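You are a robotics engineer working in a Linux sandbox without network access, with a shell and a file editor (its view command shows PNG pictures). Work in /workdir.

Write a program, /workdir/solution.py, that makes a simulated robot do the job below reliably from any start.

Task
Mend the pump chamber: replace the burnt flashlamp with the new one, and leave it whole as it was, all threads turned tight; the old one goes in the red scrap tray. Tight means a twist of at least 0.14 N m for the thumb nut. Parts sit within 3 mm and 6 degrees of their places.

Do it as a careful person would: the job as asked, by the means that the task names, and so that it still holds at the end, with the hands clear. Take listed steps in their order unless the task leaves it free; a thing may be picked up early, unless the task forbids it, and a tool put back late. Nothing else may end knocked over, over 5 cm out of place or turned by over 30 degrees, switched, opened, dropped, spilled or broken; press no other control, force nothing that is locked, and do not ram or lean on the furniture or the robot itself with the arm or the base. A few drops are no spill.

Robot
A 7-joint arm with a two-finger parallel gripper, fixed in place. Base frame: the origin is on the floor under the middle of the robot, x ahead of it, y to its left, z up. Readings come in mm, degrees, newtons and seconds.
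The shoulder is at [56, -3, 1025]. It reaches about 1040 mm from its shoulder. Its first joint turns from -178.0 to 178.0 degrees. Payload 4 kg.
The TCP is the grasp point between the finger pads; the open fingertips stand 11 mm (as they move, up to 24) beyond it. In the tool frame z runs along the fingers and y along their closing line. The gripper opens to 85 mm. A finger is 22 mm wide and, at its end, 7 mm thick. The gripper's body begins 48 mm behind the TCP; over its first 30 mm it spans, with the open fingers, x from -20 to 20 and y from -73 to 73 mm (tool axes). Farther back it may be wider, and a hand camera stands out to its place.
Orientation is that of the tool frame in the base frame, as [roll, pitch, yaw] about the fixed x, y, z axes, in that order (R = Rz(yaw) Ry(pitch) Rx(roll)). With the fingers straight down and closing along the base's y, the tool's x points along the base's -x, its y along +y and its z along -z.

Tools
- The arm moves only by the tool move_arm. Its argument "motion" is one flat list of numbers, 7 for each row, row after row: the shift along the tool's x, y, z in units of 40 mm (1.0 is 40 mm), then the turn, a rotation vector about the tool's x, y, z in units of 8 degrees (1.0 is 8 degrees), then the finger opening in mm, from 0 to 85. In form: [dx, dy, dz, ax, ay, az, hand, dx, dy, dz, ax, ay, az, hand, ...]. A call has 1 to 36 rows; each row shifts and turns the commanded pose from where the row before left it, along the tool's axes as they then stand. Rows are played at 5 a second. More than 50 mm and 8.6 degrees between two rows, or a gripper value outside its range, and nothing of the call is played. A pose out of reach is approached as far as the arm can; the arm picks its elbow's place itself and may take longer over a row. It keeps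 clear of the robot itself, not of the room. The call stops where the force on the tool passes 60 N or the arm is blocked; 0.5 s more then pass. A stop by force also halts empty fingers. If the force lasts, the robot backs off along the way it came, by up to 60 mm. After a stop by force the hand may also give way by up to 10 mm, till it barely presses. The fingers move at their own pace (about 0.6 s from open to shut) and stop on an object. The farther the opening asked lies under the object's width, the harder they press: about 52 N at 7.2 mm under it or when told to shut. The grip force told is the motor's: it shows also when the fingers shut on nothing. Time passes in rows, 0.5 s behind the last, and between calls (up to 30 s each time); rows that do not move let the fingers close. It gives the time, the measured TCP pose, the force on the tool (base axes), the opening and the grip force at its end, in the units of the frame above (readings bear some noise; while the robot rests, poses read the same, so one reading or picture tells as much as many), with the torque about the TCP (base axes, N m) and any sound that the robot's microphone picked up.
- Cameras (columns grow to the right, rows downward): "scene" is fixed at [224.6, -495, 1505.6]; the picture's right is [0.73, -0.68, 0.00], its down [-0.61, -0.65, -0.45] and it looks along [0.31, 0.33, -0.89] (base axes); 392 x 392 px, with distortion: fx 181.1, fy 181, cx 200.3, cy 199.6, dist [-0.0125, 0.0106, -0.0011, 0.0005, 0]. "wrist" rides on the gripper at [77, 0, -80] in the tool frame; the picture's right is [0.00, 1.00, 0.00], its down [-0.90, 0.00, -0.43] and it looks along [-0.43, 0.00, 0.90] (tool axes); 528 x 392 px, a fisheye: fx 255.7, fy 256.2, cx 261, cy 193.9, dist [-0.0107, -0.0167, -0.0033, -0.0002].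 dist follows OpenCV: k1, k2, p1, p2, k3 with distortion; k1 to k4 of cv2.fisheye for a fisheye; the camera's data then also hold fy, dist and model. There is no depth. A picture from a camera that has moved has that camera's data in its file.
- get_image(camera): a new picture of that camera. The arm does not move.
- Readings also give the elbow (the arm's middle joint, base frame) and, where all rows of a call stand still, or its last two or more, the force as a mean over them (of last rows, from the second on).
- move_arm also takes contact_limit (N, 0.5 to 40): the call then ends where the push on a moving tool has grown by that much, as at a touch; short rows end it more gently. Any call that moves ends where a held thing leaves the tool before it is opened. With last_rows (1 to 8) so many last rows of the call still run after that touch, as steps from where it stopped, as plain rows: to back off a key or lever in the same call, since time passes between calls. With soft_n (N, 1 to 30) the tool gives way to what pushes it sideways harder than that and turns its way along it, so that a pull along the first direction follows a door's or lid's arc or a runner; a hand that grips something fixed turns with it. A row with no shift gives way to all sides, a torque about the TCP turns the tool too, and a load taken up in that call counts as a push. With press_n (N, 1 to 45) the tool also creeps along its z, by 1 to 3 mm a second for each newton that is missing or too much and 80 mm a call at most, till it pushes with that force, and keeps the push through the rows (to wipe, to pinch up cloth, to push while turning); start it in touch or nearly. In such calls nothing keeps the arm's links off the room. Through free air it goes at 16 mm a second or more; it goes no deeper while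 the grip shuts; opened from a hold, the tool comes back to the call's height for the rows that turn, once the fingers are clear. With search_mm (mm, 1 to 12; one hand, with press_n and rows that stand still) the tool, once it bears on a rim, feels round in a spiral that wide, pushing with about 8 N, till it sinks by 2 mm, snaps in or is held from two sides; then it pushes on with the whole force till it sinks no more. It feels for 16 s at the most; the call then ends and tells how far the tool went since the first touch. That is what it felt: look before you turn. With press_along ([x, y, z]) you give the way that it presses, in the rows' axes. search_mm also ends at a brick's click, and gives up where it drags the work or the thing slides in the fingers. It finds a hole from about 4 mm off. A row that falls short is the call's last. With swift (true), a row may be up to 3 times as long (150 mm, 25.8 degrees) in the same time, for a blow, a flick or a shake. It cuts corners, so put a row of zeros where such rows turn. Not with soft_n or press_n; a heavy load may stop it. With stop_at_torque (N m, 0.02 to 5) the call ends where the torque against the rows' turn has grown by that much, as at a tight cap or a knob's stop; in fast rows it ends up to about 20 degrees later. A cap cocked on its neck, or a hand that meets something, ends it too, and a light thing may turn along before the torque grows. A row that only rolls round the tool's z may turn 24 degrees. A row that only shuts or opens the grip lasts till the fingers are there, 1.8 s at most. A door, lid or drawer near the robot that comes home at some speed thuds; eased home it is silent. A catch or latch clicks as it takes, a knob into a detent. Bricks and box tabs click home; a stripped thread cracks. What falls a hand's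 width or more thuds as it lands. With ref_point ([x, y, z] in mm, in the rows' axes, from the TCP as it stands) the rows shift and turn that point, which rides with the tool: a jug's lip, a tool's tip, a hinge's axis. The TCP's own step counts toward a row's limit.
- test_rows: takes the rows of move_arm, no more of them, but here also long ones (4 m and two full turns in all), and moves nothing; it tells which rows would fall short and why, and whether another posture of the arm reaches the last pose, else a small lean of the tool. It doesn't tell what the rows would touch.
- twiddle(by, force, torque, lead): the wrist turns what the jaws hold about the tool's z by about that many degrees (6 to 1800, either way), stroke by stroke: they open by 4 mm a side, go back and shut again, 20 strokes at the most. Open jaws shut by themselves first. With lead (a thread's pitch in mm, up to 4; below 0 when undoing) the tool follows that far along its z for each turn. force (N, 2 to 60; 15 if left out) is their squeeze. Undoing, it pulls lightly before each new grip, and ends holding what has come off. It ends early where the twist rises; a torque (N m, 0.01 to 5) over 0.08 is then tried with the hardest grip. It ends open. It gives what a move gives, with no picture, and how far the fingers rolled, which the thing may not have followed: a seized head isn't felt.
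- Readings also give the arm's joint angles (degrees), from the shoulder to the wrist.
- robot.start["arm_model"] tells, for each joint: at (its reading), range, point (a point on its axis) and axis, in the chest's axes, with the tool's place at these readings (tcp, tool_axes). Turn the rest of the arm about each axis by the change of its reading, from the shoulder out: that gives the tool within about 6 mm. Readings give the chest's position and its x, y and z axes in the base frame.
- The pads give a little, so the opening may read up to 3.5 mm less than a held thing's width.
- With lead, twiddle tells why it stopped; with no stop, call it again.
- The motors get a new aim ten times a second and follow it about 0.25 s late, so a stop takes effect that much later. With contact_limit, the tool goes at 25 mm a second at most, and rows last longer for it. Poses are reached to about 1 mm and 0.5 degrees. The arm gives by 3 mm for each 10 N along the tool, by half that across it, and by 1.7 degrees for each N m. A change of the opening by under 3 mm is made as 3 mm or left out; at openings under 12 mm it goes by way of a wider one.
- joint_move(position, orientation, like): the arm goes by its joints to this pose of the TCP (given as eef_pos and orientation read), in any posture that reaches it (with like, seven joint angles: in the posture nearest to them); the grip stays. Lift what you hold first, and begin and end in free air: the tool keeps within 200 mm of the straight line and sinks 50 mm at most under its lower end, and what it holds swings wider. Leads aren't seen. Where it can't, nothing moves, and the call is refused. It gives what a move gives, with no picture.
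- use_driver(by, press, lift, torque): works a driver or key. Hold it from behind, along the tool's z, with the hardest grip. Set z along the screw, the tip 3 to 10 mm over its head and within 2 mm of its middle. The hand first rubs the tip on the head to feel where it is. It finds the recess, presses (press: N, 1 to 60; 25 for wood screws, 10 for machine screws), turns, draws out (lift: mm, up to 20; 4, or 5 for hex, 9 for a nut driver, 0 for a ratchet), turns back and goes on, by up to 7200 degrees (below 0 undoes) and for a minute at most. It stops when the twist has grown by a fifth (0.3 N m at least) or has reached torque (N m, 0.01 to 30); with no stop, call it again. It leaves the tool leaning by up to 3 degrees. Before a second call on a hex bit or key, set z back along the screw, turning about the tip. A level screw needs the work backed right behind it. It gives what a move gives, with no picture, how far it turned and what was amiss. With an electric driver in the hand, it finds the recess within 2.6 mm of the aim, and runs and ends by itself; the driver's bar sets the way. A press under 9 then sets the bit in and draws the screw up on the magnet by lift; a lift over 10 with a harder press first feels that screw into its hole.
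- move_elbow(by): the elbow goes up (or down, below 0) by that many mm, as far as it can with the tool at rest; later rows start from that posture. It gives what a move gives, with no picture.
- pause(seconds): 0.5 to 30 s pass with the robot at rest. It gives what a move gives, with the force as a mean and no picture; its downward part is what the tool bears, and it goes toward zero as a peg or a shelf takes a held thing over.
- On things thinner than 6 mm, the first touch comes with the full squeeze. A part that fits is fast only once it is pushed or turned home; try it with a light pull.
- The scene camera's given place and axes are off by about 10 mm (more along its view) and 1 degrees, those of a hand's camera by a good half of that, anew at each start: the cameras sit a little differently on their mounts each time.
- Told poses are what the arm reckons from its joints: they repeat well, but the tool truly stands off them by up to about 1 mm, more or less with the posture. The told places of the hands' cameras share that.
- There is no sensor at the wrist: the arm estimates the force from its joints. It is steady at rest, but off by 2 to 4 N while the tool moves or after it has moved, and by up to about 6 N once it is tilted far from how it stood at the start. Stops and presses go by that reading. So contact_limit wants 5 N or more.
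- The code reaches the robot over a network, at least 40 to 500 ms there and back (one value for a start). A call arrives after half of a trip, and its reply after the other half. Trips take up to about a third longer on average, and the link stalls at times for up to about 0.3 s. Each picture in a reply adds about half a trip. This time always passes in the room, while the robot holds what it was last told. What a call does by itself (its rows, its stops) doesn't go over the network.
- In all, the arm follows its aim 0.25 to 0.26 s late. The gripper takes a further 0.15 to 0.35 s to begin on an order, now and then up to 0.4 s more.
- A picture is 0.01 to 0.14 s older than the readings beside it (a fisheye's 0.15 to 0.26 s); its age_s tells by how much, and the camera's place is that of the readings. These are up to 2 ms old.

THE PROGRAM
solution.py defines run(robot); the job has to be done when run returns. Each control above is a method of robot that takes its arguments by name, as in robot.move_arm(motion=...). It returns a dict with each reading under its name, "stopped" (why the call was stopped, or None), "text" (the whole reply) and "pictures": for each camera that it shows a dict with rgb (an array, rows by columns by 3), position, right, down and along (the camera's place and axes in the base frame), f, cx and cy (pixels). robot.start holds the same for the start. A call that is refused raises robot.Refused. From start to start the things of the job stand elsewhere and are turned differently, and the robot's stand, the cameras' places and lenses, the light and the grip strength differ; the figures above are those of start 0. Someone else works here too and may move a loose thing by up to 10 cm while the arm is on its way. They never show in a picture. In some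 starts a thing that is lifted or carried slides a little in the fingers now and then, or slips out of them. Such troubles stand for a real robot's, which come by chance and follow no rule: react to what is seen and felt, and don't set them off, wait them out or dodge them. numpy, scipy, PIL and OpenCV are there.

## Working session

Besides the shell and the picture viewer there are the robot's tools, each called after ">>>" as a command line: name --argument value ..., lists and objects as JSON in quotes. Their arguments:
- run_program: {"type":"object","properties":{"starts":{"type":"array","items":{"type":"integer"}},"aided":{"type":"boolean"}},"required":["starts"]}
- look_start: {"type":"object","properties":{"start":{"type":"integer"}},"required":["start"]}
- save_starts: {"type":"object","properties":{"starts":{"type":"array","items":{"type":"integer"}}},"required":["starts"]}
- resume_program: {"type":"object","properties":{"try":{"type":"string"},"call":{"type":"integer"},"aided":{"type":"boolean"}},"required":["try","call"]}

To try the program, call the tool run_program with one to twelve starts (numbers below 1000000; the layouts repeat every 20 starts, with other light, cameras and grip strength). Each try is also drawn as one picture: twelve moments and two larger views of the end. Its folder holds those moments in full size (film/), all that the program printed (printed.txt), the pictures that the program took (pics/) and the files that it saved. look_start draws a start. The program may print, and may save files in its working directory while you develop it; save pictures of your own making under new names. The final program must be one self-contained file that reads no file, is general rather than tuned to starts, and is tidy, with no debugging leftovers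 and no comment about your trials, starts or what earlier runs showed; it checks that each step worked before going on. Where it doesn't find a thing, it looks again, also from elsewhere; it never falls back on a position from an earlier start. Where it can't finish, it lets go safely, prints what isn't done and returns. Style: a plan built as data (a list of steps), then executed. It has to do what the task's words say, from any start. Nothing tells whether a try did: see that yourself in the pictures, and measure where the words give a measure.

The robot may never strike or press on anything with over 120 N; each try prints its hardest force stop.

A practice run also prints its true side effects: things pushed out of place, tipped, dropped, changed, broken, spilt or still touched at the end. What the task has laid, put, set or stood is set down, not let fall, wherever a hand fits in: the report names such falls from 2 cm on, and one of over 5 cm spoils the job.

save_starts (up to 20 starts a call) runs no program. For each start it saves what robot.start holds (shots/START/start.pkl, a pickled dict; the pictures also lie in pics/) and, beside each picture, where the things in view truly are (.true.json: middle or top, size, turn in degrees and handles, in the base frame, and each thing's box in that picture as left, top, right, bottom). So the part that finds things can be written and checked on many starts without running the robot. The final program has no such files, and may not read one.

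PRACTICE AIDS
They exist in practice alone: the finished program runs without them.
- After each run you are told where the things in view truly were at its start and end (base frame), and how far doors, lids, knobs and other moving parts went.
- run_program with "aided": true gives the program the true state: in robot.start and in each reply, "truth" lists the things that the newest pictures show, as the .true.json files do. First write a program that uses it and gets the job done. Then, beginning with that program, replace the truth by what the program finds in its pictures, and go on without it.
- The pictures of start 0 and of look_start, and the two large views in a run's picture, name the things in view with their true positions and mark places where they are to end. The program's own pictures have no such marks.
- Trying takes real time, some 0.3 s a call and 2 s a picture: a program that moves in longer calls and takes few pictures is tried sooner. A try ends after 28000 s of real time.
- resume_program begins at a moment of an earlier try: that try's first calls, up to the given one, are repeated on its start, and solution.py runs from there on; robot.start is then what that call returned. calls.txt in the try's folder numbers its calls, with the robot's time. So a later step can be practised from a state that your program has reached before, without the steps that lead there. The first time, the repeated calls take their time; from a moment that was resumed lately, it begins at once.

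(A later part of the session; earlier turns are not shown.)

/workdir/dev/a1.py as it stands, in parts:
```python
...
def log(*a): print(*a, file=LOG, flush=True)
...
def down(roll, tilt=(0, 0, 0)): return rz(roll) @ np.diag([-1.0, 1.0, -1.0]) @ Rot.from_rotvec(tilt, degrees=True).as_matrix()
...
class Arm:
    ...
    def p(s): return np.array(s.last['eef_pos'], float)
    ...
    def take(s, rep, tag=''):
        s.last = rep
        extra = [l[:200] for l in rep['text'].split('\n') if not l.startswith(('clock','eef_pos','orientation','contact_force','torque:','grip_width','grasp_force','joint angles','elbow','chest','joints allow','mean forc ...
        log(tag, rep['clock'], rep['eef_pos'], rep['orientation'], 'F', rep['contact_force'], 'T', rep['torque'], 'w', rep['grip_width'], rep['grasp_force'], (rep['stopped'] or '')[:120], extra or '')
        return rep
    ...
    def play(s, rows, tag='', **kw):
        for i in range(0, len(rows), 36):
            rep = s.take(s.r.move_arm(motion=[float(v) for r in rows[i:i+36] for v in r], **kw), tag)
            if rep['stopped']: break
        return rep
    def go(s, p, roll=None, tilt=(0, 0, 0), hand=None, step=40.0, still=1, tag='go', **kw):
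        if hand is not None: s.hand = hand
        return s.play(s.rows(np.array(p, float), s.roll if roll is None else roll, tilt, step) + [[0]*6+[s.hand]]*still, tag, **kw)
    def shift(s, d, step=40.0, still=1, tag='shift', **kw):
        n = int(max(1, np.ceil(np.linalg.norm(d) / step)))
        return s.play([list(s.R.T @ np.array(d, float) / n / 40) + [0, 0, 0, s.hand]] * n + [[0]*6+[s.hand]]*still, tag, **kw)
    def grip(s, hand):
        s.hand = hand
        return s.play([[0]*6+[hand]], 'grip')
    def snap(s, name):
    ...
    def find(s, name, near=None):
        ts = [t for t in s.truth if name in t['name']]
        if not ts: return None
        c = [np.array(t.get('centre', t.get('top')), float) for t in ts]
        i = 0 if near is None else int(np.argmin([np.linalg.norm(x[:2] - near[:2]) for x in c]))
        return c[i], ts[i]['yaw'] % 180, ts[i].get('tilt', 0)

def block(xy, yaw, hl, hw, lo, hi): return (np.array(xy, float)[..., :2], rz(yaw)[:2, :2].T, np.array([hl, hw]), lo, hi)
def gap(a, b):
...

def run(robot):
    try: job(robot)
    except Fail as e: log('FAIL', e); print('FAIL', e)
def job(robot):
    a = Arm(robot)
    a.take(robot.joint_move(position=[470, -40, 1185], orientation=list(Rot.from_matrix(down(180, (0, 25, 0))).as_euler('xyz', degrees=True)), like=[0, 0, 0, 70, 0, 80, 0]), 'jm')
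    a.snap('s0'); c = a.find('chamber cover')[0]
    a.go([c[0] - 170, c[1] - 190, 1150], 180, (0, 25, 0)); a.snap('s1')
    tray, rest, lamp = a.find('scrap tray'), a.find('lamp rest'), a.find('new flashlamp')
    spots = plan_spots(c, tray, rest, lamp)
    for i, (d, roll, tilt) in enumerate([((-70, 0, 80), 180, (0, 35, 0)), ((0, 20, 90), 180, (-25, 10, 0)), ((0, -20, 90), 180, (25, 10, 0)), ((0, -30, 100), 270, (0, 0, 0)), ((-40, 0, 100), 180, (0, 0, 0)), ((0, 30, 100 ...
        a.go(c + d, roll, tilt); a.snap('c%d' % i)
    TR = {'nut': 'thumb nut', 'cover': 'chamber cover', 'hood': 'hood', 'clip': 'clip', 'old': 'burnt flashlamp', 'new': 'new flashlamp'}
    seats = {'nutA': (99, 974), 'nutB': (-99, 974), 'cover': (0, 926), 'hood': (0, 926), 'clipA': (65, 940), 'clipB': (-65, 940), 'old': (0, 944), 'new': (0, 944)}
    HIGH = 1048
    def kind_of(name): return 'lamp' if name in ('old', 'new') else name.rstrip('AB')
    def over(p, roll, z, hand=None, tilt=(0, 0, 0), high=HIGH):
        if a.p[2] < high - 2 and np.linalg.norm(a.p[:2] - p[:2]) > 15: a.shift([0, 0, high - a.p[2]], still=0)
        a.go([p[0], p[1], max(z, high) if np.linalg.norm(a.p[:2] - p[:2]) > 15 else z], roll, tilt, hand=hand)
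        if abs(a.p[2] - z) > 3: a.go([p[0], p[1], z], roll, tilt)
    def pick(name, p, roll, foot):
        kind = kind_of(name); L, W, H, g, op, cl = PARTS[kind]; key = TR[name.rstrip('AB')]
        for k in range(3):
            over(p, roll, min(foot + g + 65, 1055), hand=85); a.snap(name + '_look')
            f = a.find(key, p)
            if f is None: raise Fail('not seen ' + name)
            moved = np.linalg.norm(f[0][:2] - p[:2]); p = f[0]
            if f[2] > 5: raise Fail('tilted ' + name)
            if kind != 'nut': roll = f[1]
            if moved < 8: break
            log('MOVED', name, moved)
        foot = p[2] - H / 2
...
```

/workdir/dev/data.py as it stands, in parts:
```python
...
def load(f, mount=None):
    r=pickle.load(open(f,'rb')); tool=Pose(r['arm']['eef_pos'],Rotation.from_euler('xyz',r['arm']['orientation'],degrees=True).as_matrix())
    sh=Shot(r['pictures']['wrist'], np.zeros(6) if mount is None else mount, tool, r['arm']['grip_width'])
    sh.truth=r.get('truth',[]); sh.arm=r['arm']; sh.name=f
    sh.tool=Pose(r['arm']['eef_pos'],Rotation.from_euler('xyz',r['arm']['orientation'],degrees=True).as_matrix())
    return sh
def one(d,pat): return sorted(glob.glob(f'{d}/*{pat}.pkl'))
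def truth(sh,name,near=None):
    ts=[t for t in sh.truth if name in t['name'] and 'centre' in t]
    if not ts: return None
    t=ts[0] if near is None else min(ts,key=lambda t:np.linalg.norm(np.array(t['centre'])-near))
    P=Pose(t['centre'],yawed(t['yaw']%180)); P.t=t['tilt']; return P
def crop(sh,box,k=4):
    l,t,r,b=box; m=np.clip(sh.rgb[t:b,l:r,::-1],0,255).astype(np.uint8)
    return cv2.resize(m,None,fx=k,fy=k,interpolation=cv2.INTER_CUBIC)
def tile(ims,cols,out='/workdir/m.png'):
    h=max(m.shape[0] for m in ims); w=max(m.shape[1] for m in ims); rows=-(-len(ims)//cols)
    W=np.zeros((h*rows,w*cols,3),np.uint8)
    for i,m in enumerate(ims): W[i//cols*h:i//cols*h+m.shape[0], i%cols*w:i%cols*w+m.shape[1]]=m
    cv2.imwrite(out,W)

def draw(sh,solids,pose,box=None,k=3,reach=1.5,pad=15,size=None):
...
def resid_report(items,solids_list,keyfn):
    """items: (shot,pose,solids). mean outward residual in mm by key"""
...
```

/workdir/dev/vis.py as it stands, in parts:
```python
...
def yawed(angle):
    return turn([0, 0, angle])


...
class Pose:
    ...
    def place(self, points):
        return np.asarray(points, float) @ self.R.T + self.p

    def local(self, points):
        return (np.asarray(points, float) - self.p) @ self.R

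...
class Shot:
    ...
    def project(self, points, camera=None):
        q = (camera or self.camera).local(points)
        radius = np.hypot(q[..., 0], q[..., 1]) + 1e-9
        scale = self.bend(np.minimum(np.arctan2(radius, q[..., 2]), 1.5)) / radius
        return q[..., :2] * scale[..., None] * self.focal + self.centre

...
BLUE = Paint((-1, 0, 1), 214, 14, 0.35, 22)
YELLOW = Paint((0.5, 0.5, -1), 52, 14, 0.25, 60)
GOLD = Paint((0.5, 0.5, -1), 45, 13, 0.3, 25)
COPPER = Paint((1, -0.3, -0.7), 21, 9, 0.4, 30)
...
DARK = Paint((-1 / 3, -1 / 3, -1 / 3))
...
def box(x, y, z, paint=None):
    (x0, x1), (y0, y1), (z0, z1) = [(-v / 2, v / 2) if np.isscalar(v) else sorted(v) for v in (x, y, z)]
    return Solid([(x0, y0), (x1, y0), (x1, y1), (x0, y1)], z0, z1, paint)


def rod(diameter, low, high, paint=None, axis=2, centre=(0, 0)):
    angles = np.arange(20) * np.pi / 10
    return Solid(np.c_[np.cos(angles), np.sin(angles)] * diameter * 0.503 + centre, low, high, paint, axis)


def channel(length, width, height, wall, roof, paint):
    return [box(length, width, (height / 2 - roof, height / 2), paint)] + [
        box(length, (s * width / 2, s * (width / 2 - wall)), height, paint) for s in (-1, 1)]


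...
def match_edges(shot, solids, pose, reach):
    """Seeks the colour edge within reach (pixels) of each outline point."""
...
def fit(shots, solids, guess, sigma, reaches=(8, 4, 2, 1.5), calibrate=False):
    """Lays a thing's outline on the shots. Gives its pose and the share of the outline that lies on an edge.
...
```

```bash
cd /workdir/dev && cat >> vis.py <<'E'


COVER = [box(216, 56.8, (23.9, 24), BLUE), box(85, 28, (24.2, 24.3), YELLOW)]
NUTS_ON = [rod(22, 24, 45, centre=(s * 99, 0)) for s in (-1, 1)]
E
cat > t1.py <<'E'
from data import *
import time,sys,re
M={}; items=[]
mod=COVER+NUTS_ON
for d in [f'../runs/011_start{s}' for s in range(40,52)]:
    mount=np.zeros(6); s=int(d[-2:])
    fs=one(d,'c[0-5]')+one(d,'_s[01]')+one(d,'nutA_look')[:1]+one(d,'nutB_look')[:1]
    shots=[load(f,mount) for f in fs]
    T=truth(shots[0],'cover'); t=time.time()
    P,q=fit(shots,mod,T,[10,10,10,0,0,3],(16,12,8,4,2,1.5),True)
    per=[]
    for sh in shots:
        Q,qq=fit([sh],mod,P,[3,3,0,0,0,3],(3,2)); per.append((Q.p-P.p)[:2])
    tw=np.array([[float(x) for x in re.search(r'\[(.*?)\]',l).group(1).split(',')] for l in open(d+'/log.txt') if l.startswith('tw')][:6])
    tw=P.local(tw); 
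    print(s,(P.p-T.p).round(2),round(P.yaw,2),mount.round(1),round(q,2),'per-view sd',np.std(per,0).round(2),'max',np.abs(per).max().round(2),'nutB',tw[tw[:,0]<0].mean(0)[:2].round(1),'nutA',tw[tw[:,0]>0].mean(0)[:2].round(1))
    M[s]=(mount,P)
pickle.dump(M,open('cal.pkl','wb'))
E
python t1.py
```

```text
40 [0.49 0.09 0.02] 90.02 [ 4.7  0.6 -0.4 -0.3 -0.1 -0.3] 0.91 per-view sd [0.14 0.14] max 0.29 nutB [-99.3  -0. ] nutA [98.9 -0. ]
41 [-0.65  1.11 -2.31] 90.25 [-1.5 -3.4  1.4 -0.7  0.2  0. ] 0.89 per-view sd [0.28 0.44] max 1.34 nutB [-99.   -0.1] nutA [98.8 -0.7]
42 [0.27 0.33 0.84] 90.09 [ 1.1 -3.1  0.  -0.8 -0.3 -0.1] 0.93 per-view sd [0.09 0.34] max 0.66 nutB [-99.1   0.2] nutA [99.1 -0.2]
43 [ 0.02 -0.07  0.32] 89.9 [  6.2   0.1 -12.8  -1.   -0.3  -0.5] 0.92 per-view sd [0.07 0.2 ] max 0.41 nutB [-99.3   0.2] nutA [98.5  0.2]
44 [0.57 0.38 0.02] 90.05 [-5.6  1.9 -5.1 -0.1  0.2 -0.2] 0.89 per-view sd [0.09 0.32] max 0.79 nutB [-99.2   0.3] nutA [98.4  0.4]
45 [ 0.2  -0.07  0.91] 89.94 [ 4.6  0.1 -4.6 -0.6 -0.2  0.7] 0.86 per-view sd [0.17 0.72] max 1.76 nutB [-99.1   0. ] nutA [98.9  0.1]
46 [-0.01 -0.69  0.93] 89.88 [ 6.1 -0.9 -1.8 -0.6 -0.1 -0.1] 0.89 per-view sd [0.11 0.15] max 0.23 nutB [-98.8  -0.2] nutA [99.1 -0. ]
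47 [ 0.17 -1.01  1.09] 89.98 [-4.1  1.3  1.7  0.4  0.6 -0.2] 0.9 per-view sd [0.24 0.25] max 0.7 nutB [-98.8   0.2] nutA [99.6 -0.4]
48 [ 0.27 -0.01  1.31] 90.04 [ 5.5  0.2  6.3 -0.3  0.3 -0.5] 0.88 per-view sd [0.24 0.57] max 1.14 nutB [-99.1   0.4] nutA [98.5  0.4]
49 [ 0.35 -1.06  0.17] 89.89 [-0.3  0.3  4.1 -0.1  0.1 -0.5] 0.88 per-view sd [0.18 0.28] max 0.62 nutB [-98.7   0.2] nutA [99.1  0.3]
50 [-0.16  0.38  0.52] 89.96 [-0.3 -4.8  4.4 -0.2 -0.3  0.6] 0.91 per-view sd [0.08 0.31] max 0.51 nutB [-99.8  -0.4] nutA [98.3 -0.1]
51 [-0.17  0.27  0.5 ] 89.97 [-0.1  4.8 -3.9  0.3  0.8  0.4] 0.88 per-view sd [0.14 0.17] max 0.3 nutB [-99.4  -0.2] nutA [98.7 -0.1]
```

```bash
cd /workdir/dev && cat >> vis.py <<'E'
NUT = [rod(21.6, -10.5, 10.5, GOLD)]
HOOD = channel(96, 40, 40, 2, 2, GOLD)
CLIP = channel(18, 32, 28, 4.5, 12, COPPER)
E
cat > t2.py <<'E'
from data import *
M=pickle.load(open('cal.pkl','rb'))
seat={'nutA':(NUT,(99,0,34.5)),'nutB':(NUT,(-99,0,34.5)),'hood':(HOOD,(0,0,-4)),'clipA':(CLIP,(65,0,4)),'clipB':(CLIP,(-65,0,4)),'cover':(COVER,(0,0,0))}
ims=[]
for name,(mod,off) in seat.items():
    items=[]; res={}
    for s in range(40,52):
        mount,P=M[s]; d=f'../runs/011_start{s}'
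        for st in ('look','near','open'):
            fs=one(d,f'{name}_{st}')
            if not fs: continue
            sh=load(fs[0],mount); G=P@Pose(off)
            Q,q=fit([sh],mod,G,[5,5,0,0,0,0 if 'nut' in name else 3],(6,3,2,1.5))
            res.setdefault(st,[]).append(np.r_[G.local(Q.p)[:2],Q.yaw-G.yaw,q]); items.append((sh,Q,mod))
            if s in(41,48) and st!='near' and name in('nutA','hood','clipB'): ims.append(draw(sh,mod,Q,size=400))
    for st,a in res.items(): a=np.array(a); print(name,st,'mean',a.mean(0).round(2),'sd',a.std(0).round(2),'minq',a[:,3].min().round(2))
    if 'nut' in name: key=lambda p:('top' if p[2]>10.4 else 'foot' if p[2]<-10.4 else 'side')
    else:
        h=np.abs(np.vstack([m.points for m in mod])).max(0)
        key=lambda p:tuple(('%.0f'%v if (abs(abs(v)-hh)<0.01 or abs(v-round(v*2)/2)<1e-6) else '~') for v,hh in zip([p[0],abs(p[1]),p[2]],h))
    if name in('nutA','hood','clipB'):
        resid_report([i for i in items],None,key) if 'nut' in name else None
tile(ims,4)
E
python t2.py
```

```text
nutA look mean [-1.12 -0.08  0.    0.54] sd [0.28 0.15 0.   0.05] minq 0.47
nutA near mean [-1.02 -0.1   0.    0.51] sd [0.13 0.18 0.   0.05] minq 0.42
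nutA open mean [-1.15 -0.31  0.    0.42] sd [0.46 0.41 0.   0.05] minq 0.33
   side 576 found 0.65 med -0.43 iqr 0.49
   top 386 found 0.99 med -0.14 iqr 0.38
nutB look mean [-0.7  -0.11  0.    0.54] sd [0.5  0.2  0.   0.06] minq 0.47
nutB near mean [-0.99 -0.11  0.    0.56] sd [0.24 0.19 0.   0.05] minq 0.44
nutB open mean [-1.06  0.07  0.    0.54] sd [0.33 0.25 0.   0.05] minq 0.39
hood look mean [0.3  0.22 0.46 0.61] sd [0.25 0.32 0.37 0.13] minq 0.41
hood near mean [ 0.25 -0.12  0.31  0.5 ] sd [0.35 0.35 0.64 0.09] minq 0.4
hood open mean [ 0.25 -0.14  0.08  0.48] sd [0.6  0.68 0.17 0.11] minq 0.37
clipA look mean [ 0.38 -0.08  0.22  0.93] sd [0.27 0.2  1.05 0.04] minq 0.83
clipA near mean [ 0.73 -0.09 -0.24  0.81] sd [0.25 0.15 1.23 0.06] minq 0.66
clipA open mean [ 1.03 -0.    0.25  0.72] sd [0.27 0.24 1.92 0.06] minq 0.59
clipB look mean [0.24 0.09 0.57 0.91] sd [0.28 0.2  0.63 0.08] minq 0.69
clipB near mean [ 0.6  -0.02 -0.16  0.8 ] sd [0.21 0.12 1.56 0.08] minq 0.55
clipB open mean [ 0.87 -0.04 -0.2   0.7 ] sd [0.24 0.24 1.89 0.1 ] minq 0.48
cover look mean [ 0.28 -0.1  -0.02  0.99] sd [0.34 0.21 0.03 0.01] minq 0.96
cover near mean [ 0.27  0.04 -0.02  1.  ] sd [0.26 0.22 0.03 0.  ] minq 0.99
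cover open mean [ 0.03  0.06 -0.05  0.96] sd [0.21 0.28 0.09 0.07] minq 0.73
```

View /workdir/m.png

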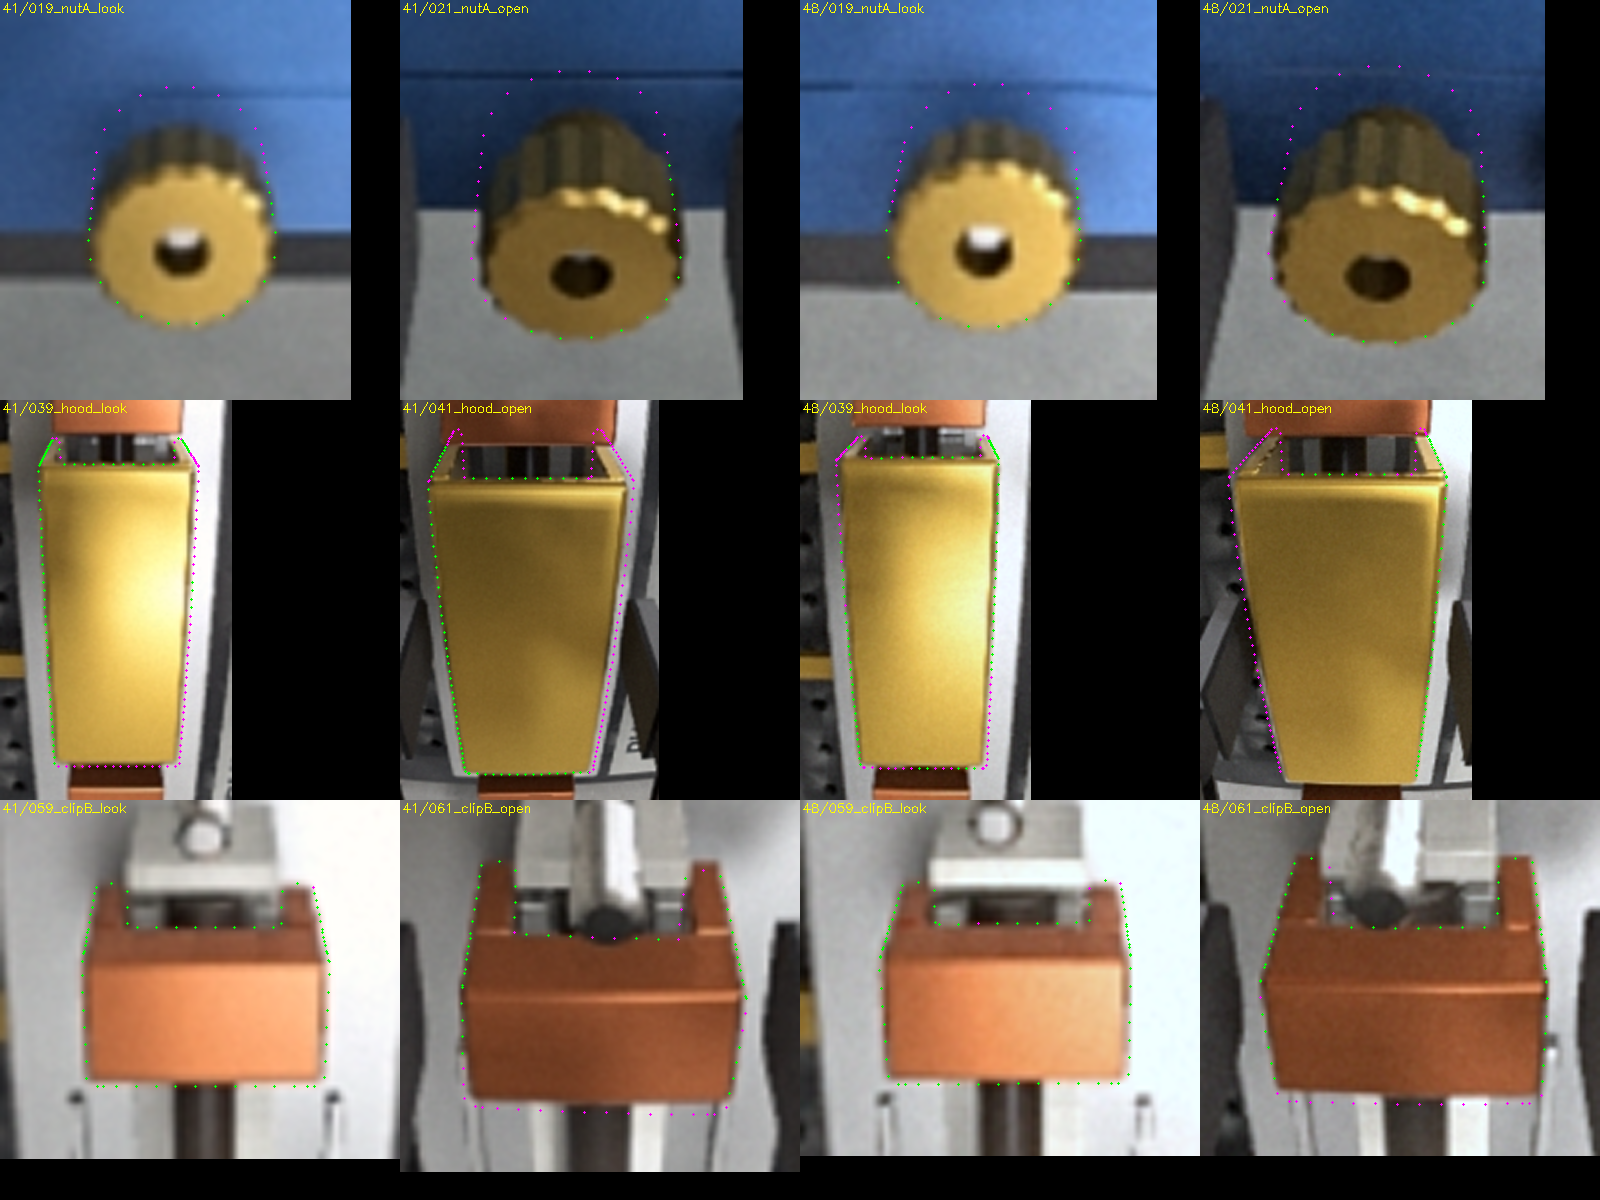

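```bash
cd /workdir/dev && cat > t3.py <<'E'
from data import *
import sys
from scipy.optimize import minimize
M=pickle.load(open('cal.pkl','rb'))
def nut(v): return [rod(v[0],v[1],v[2],GOLD),rod(v[3],-10.5,v[1],GOLD)]
def chan(paint):
    def f(v):
        L,W,top,bot,wall,roof=v
        return [box(L,W,(top-roof,top),paint)]+[box(L,(s*W/2,s*(W/2-wall)),(bot,top),paint) for s in (-1,1)]
    return f
cases={'nut':(nut,[21.4,-3.5,10.5,13],[('nutA',(99,0,34.5)),('nutB',(-99,0,34.5))]),
 'hood':(chan(GOLD),[95,38.5,20,-20,2,2],[('hood',(0,0,-4))]),
 'clip':(chan(COPPER),[17.5,31.5,13.6,-14,4.5,12],[('clipA',(65,0,4)),('clipB',(-65,0,4))])}
kind=sys.argv[1]; f,v,seats=cases[kind]; v=np.array(v,float)
items=[]
for s in range(40,52):
    mount,P=M[s]; d=f'../runs/011_start{s}'
    for name,off in seats:
        for st in ('look','near','open'):
            fs=one(d,f'{name}_{st}')
            if fs and (s+len(st)+len(items))%2==0 or (fs and kind=='hood'): items.append([load(fs[0],mount),P@Pose(off),True,None])
        if kind!='nut' or True:
          for st in ('free','done'):
            fs=one(d,f'{name}_{st}')
            if fs and s%2:
                sh=load(fs[0],mount); T=truth(sh,kind,sh.tool.p)
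                if T is not None and T.t==0 and T.p[2]<930:
                    table=900+(1 if round(T.p[2])>{'nut':910,'hood':920,'clip':914}[kind] else 0)
                    T.p[2]=P.p[2]-950+table+{'nut':10.5,'hood':20,'clip':14}[kind]; T.R=yawed(90)
                    items.append([sh,T,False,None])
def cost(v):
    mod=f(v); c=0
    for sh,G,seated,Q in items:
        pts,q,n,w=match_edges(sh,mod,Q,3); r=((sh.project(Q.place(pts))-q)*n).sum(1)
        c+=np.sum(w*(1-np.exp(-r**2/2/0.8**2)))/max(w.sum(),1)
    return c/len(items)
for it in range(3):
    mod=f(v)
    for i in items: i[3]=fit([i[0]],mod,i[1],[0.15 if i[2] else 3,0.3 if i[2] else 3,0,0,0,0 if kind=='nut' else 0.1 if i[2] else 2],(4,2,1.5))[0]
    for k in range(len(v)):
        ds=np.array([-0.6,-0.3,0,0.3,0.6])*(2 if it==0 else 1); cs=[cost(v+np.eye(len(v))[k]*dd) for dd in ds]
        a=np.polyfit(ds,cs,2); v[k]+=np.clip(-a[1]/2/a[0],ds[0],ds[-1]) if a[0]>0 else ds[np.argmin(cs)]
    print(kind,v.round(2),round(cost(v),3),len(items),'offset',np.mean([i[1].local(i[3].p) for i in items if i[2]],0).round(2),flush=True)
E
(python t3.py nut; python t3.py hood) & python t3.py clip; wait
```

```text
nut [20.32 -2.3  10.61 12.4 ] 0.219 36 offset [-0.04 -0.02  0.  ]
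clip [ 17.15  31.5   13.7  -13.97   4.38  11.72] 0.061 32 offset [ 0.1  -0.09  0.  ]
nut [20.52 -2.25 10.35 12.26] 0.127 36 offset [-0.07  0.01  0.  ]
clip [ 17.14  31.46  13.73 -13.95   4.27  11.61] 0.057 32 offset [ 0.09 -0.1   0.  ]
nut [20.62 -2.29 10.18 12.4 ] 0.116 36 offset [-0.06  0.01  0.  ]
clip [ 17.18  31.43  13.76 -13.91   4.25  11.53] 0.056 32 offset [ 0.08 -0.1   0.  ]
hood [ 95.08  38.67  19.89 -18.8    3.2    1.98] 0.105 48 offset [-0.21  0.    0.  ]
hood [ 95.11  38.75  19.69 -18.48   3.28   2.11] 0.099 48 offset [-0.17 -0.    0.  ]
hood [ 95.13  38.82  19.54 -17.88   3.39   2.15] 0.094 48 offset [-0.14 -0.01  0.  ]
```

```bash
cd /workdir/dev && python - <<'E'
s=open('vis.py').read()
i=s.index('NUT = [')
s=s[:i]+'''NUT = [rod(20.6, -2.3, 10.2, GOLD), rod(12.4, -10.5, -2.3, GOLD), rod(6.2, 10.3, 10.4, DARK)]
HOOD = channel(95.1, 38.8, 39.1, 3.3, 2.1, GOLD)
CLIP = channel(17.2, 31.4, 27.6, 4.3, 11.5, COPPER)
'''
open('vis.py','w').write(s)
E
python - <<'E'
from data import *
ims=[]
for s,sts in [(41,('new_look','new_open','new_lift','new_hover','new_entry','new_done','old_look','old_lift')),(48,('new_look','new_open','new_lift','new_hover','new_in','old_open','old_hover','old_done'))]:
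  for n in sts:
    sh=load(one(f'../runs/011_start{s}',n)[0]); ims.append(crop(sh,(205,20,325,385),2))
tile(ims,8)
E
```

```text
(no output)
```

View /workdir/m.png

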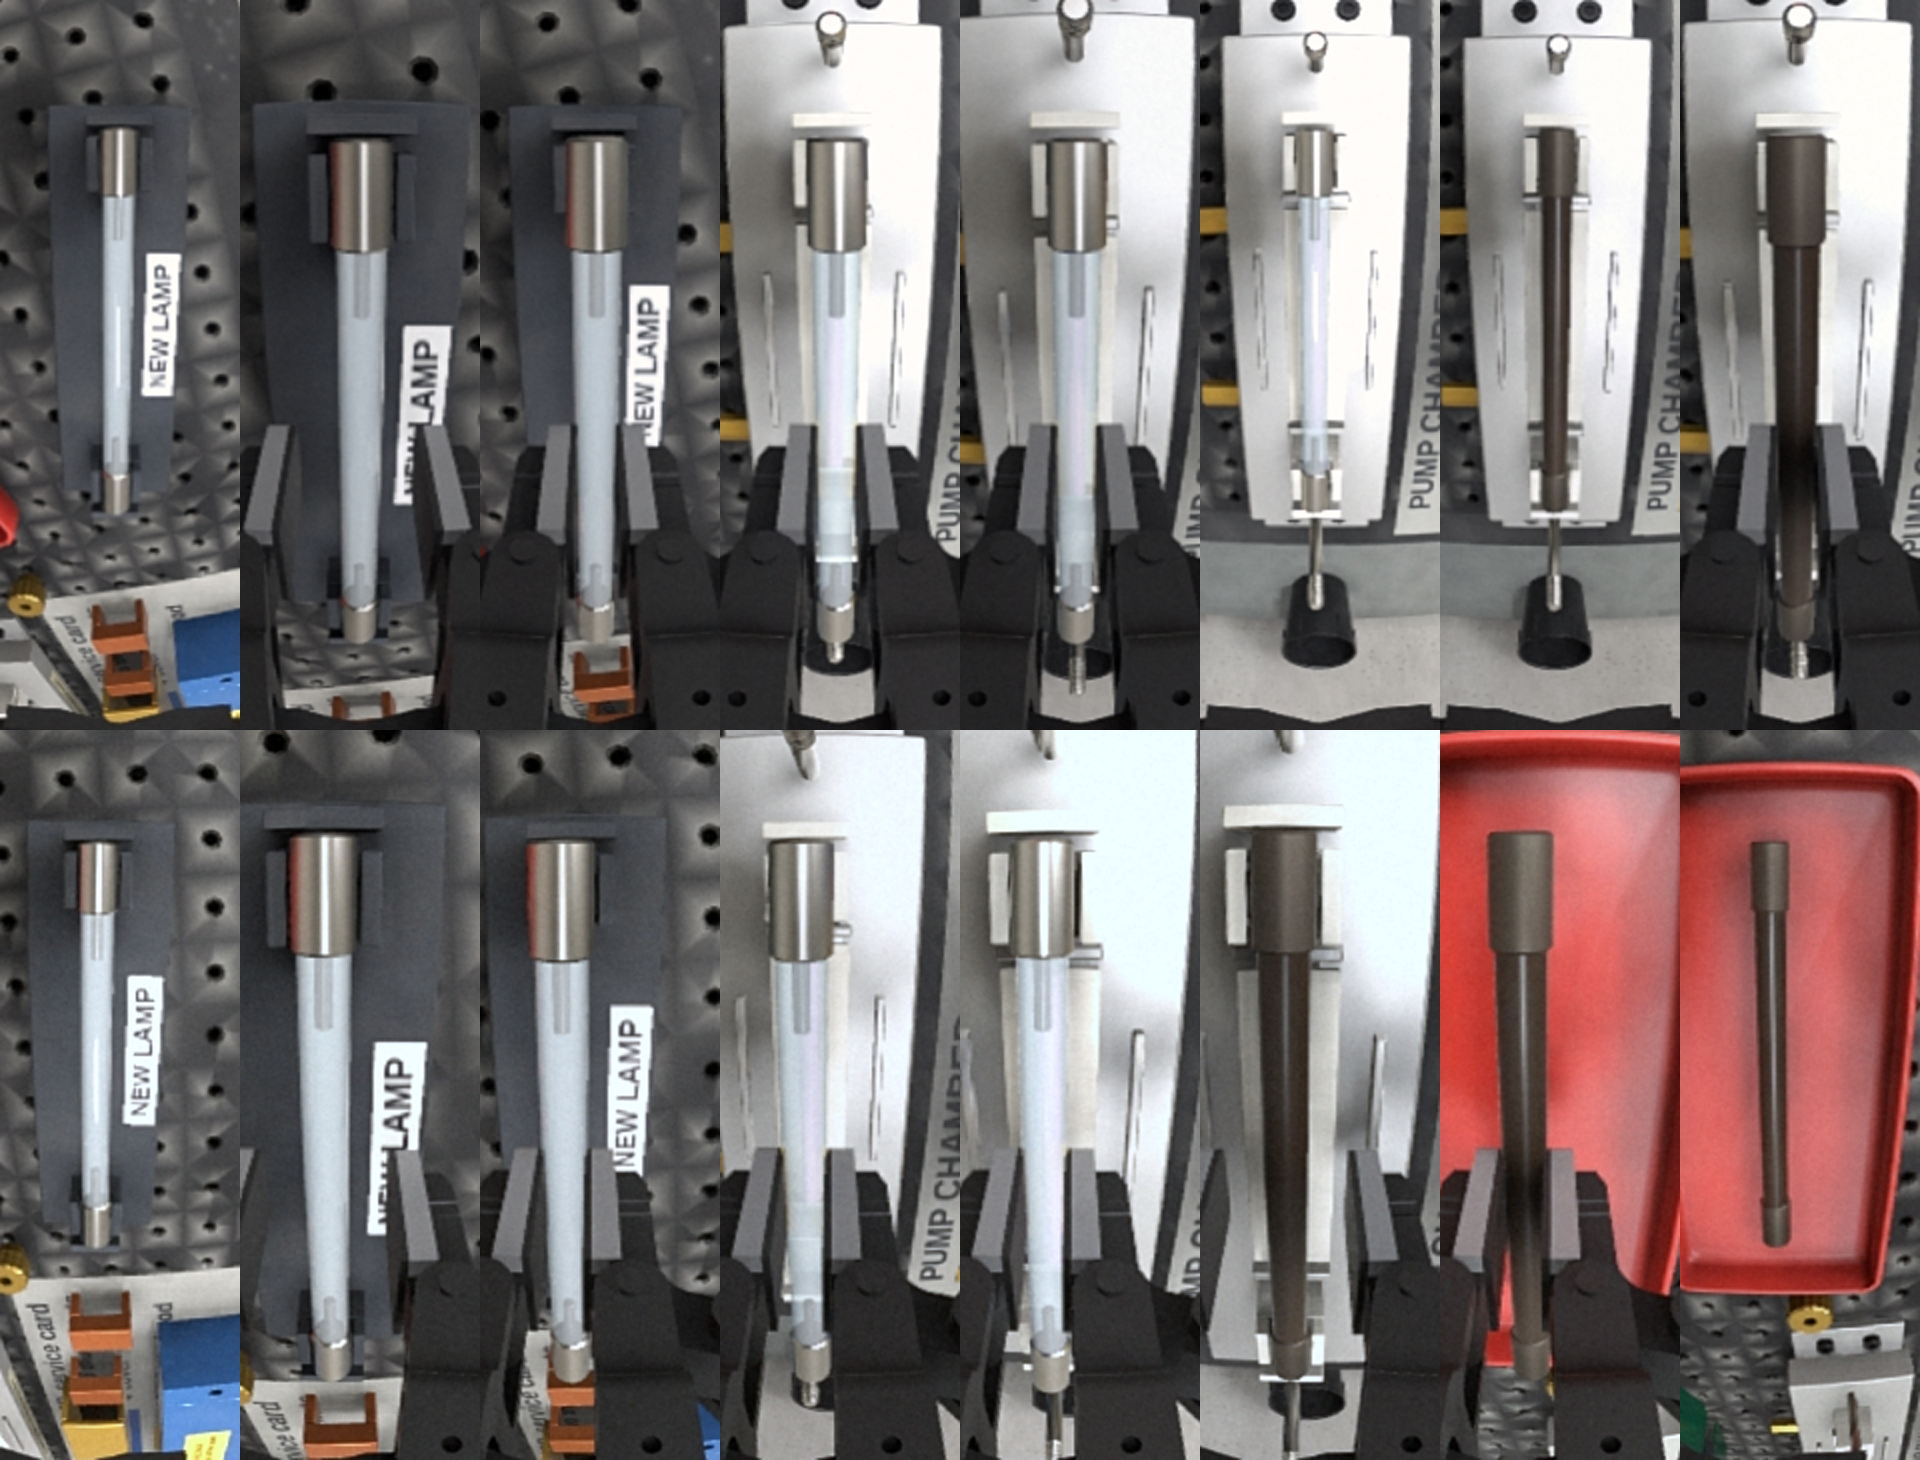

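```bash
cd /workdir
python - <<'E'
s=open('dev/a1.py').read()
s=s[:s.index('def block(')]+'''
def run(robot):
    a = Arm(robot)
    a.take(robot.joint_move(position=[470, -40, 1185], orientation=list(Rot.from_matrix(down(180, (0, 25, 0))).as_euler('xyz', degrees=True)), like=[0, 0, 0, 70, 0, 80, 0]), 'jm')
    a.snap('s0'); c = a.find('chamber cover')[0]
    def yaw(p):
        a.truth = robot.get_image(camera='wrist')['truth']; f = a.find('thumb nut', p); log('      nut', f)
    P = c + [0, 0, 60]
    a.go(P + [0, 0, 40], 90, hand=36)
    rng = np.random.default_rng(1)
    for k in range(3):
        Q = P + [rng.uniform(-2, 2), rng.uniform(-2, 2), 0]
        a.go(Q + [0, 0, 25], 90, tag=''); a.go(Q, 90, step=10, tag=''); log('E arrive', (a.p - Q).round(1), a.last['orientation'])
        for i in range(4): a.go(Q, 90, tag=''); log('E correct', (a.p - Q).round(1), a.last['orientation'])
        for i in range(2): a.shift([0, 0, 0], tag=''); log('E still', (a.p - Q).round(1), a.last['orientation'])
        for i in range(4): a.shift([0, 0, -2], step=1, still=0, contact_limit=6, tag=''); log('E down', (a.p - Q).round(1), a.last['orientation'])
    p = c + [0, -99, 51]
    a.go(p + [0, 0, 40], 90); a.go(p, 90, step=10); yaw(p)
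    a.grip(10); a.take(robot.pause(seconds=1), 'base')
    for i in range(10):
        a.play([[0, 0, 0, 0, 0, -0.25, 10]] * 2 + [[0]*6+[10]] * 3, 'undo'); yaw(p)
    for i in range(14):
        a.play([[0, 0, 0, 0, 0, 0.25, 10]] * 2 + [[0]*6+[10]] * 3, 'do'); yaw(p)
    a.grip(36); a.shift([0, 0, 40]); p = c + [0, 99, 51]
    a.go(p + [0, 0, 40], 90); a.go(p, 90, step=10); yaw(p)
    a.take(robot.twiddle(by=-90, force=30, lead=-1.0), 'undo'); yaw(p)
    for t in (0.14, 0.2, 0.25, 0.3, 0.4, 0.5, 0.7, 1.0):
        a.take(robot.twiddle(by=360, force=30, lead=1.0, torque=t), 'tw%.2f' % t); yaw(p)
    a.hand = 40; a.shift([0, 0, 40])
    log(robot.test_rows(motion=[0, 0, 0, 0, 0, 0, 85, 0, -10, 0, 0, 0, 0, 85])['text'])
'''
open('dev/e8.py','w').write(s); open('solution.py','w').write(s)
E
```

```text
(no output)
```

>>> run_program --starts '[40,41,45]' --aided true

```text
start 40: the program ran to its end; ended at 323 s after 117 calls; force stops 0; side effects: none; picture: runs/012_start40/film.png
truly, at the start (base frame, mm): new flashlamp middle [416.0, -298.0, 926.0], turned -89.0 degrees; chamber cover middle [560.0, -10.0, 950.0], turned -90.0 degrees; thumb nut middle [560.0, 89.0, 984.0], turned -90.0 degrees; red scrap tray top [541.0, -300.0, 904.0], turned -69.0 degrees; laser safety glasses middle [722.0, -30.0, 925.0], turned -80.0 degrees
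truly, at the end (base frame, mm): new flashlamp middle [416.0, -298.0, 926.0], turned -89.0 degrees; chamber cover middle [560.0, -10.0, 950.0], turned -90.0 degrees; thumb nut middle [560.0, 89.0, 984.0], turned -118.0 degrees; thumb nut middle [560.0, -109.0, 984.0], turned -96.0 degrees; red scrap tray top [541.0, -300.0, 904.0], turned -69.0 degrees; laser safety glasses middle [722.0, -30.0, 925.0], turned -80.0 degrees; long steel post middle [670.0, -190.0, 952.0], turned -90.0 degrees; laser switch middle [914.0, 70.0, 960.0], turned to 0.0 degrees (shut 0.0, open 90.0); laser power knob middle [914.0, -10.0, 955.0], turned to 135.0 degrees (shut 0.0, open 270.0); short steel post middle [740.0, -230.0, 940.0], turned -90.0 degrees; scrap tray middle [541.0, -300.0, 911.0], turned -69.0 degrees; lamp rest middle [416.0, -298.0, 914.0], turned -89.0 degrees
truly, parts that move: laser power knob turns from 0 (shut) to 270 (open) degrees: 135 at the start, 135 to 135 on the way, 135 at the end; laser switch turns from 0 (shut) to 90 (open) degrees: 0 at the start, 0 to 0 on the way, 0 at the end; filter wheel turns from 0 (shut) to 270 (open) degrees: 0 at the start, 0 to 0 on the way, 0 at the end

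start 41: the program ran to its end; ended at 304 s after 117 calls; force stops 0; side effects: none; picture: runs/012_start41/film.png
truly, at the start (base frame, mm): new flashlamp middle [469.0, -379.0, 926.0], turned -104.0 degrees; chamber cover middle [610.0, -60.0, 950.0], turned -90.0 degrees; thumb nut middle [610.0, 39.0, 984.0], turned -90.0 degrees; thumb nut middle [610.0, -159.0, 984.0], turned -90.0 degrees; red scrap tray top [608.0, -372.0, 904.0], turned -76.0 degrees; lamp rest middle [469.0, -379.0, 914.0], turned -104.0 degrees; laser safety glasses middle [772.0, -80.0, 925.0], turned -80.0 degrees; long steel post middle [720.0, -240.0, 952.0], turned -90.0 degrees
truly, at the end (base frame, mm): new flashlamp middle [469.0, -379.0, 926.0], turned -104.0 degrees; chamber cover middle [610.0, -60.0, 950.0], turned -90.0 degrees; thumb nut middle [610.0, 39.0, 984.0], turned -121.0 degrees; thumb nut middle [610.0, -159.0, 984.0], turned -96.0 degrees; red scrap tray top [608.0, -372.0, 904.0], turned -76.0 degrees; laser safety glasses middle [772.0, -80.0, 925.0], turned -80.0 degrees; long steel post middle [720.0, -240.0, 952.0], turned -90.0 degrees; laser power knob middle [964.0, -60.0, 955.0], turned to 135.0 degrees (shut 0.0, open 270.0); short steel post middle [790.0, -280.0, 940.0], turned -90.0 degrees; scrap tray middle [608.0, -372.0, 911.0], turned -76.0 degrees
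truly, parts that move: laser power knob turns from 0 (shut) to 270 (open) degrees: 135 at the start, 135 to 135 on the way, 135 at the end; laser switch turns from 0 (shut) to 90 (open) degrees: 0 at the start, 0 to 0 on the way, 0 at the end; filter wheel turns from 0 (shut) to 270 (open) degrees: 0 at the start, 0 to 0 on the way, 0 at the end

start 45: the program ran to its end; ended at 274 s after 117 calls; force stops 0; side effects: none; picture: runs/012_start45/film.png
truly, at the start (base frame, mm): new flashlamp middle [549.0, -338.0, 926.0], turned -92.0 degrees; chamber cover middle [660.0, -60.0, 950.0], turned -90.0 degrees; thumb nut middle [660.0, 39.0, 984.0], turned -90.0 degrees; thumb nut middle [660.0, -159.0, 984.0], turned -90.0 degrees; red scrap tray top [682.0, -372.0, 904.0], turned -76.0 degrees
truly, at the end (base frame, mm): new flashlamp middle [549.0, -338.0, 926.0], turned -92.0 degrees; chamber cover middle [660.0, -60.0, 950.0], turned -90.0 degrees; thumb nut middle [660.0, 39.0, 984.0], turned -123.0 degrees; thumb nut middle [660.0, -159.0, 984.0], turned -100.0 degrees; red scrap tray top [682.0, -372.0, 904.0], turned -76.0 degrees; laser safety glasses middle [822.0, -80.0, 925.0], turned -80.0 degrees; long steel post middle [770.0, -240.0, 952.0], turned -90.0 degrees; laser switch middle [1014.0, 20.0, 960.0], turned to 0.0 degrees (shut 0.0, open 90.0); laser power knob middle [1014.0, -60.0, 955.0], turned to 135.0 degrees (shut 0.0, open 270.0); short steel post middle [840.0, -280.0, 940.0], turned -90.0 degrees; lamp rest middle [549.0, -338.0, 914.0], turned -92.0 degrees; scrap tray middle [682.0, -372.0, 911.0], turned -76.0 degrees
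truly, parts that move: laser power knob turns from 0 (shut) to 270 (open) degrees: 135 at the start, 135 to 135 on the way, 135 at the end; laser switch turns from 0 (shut) to 90 (open) degrees: 0 at the start, 0 to 0 on the way, 0 at the end
```

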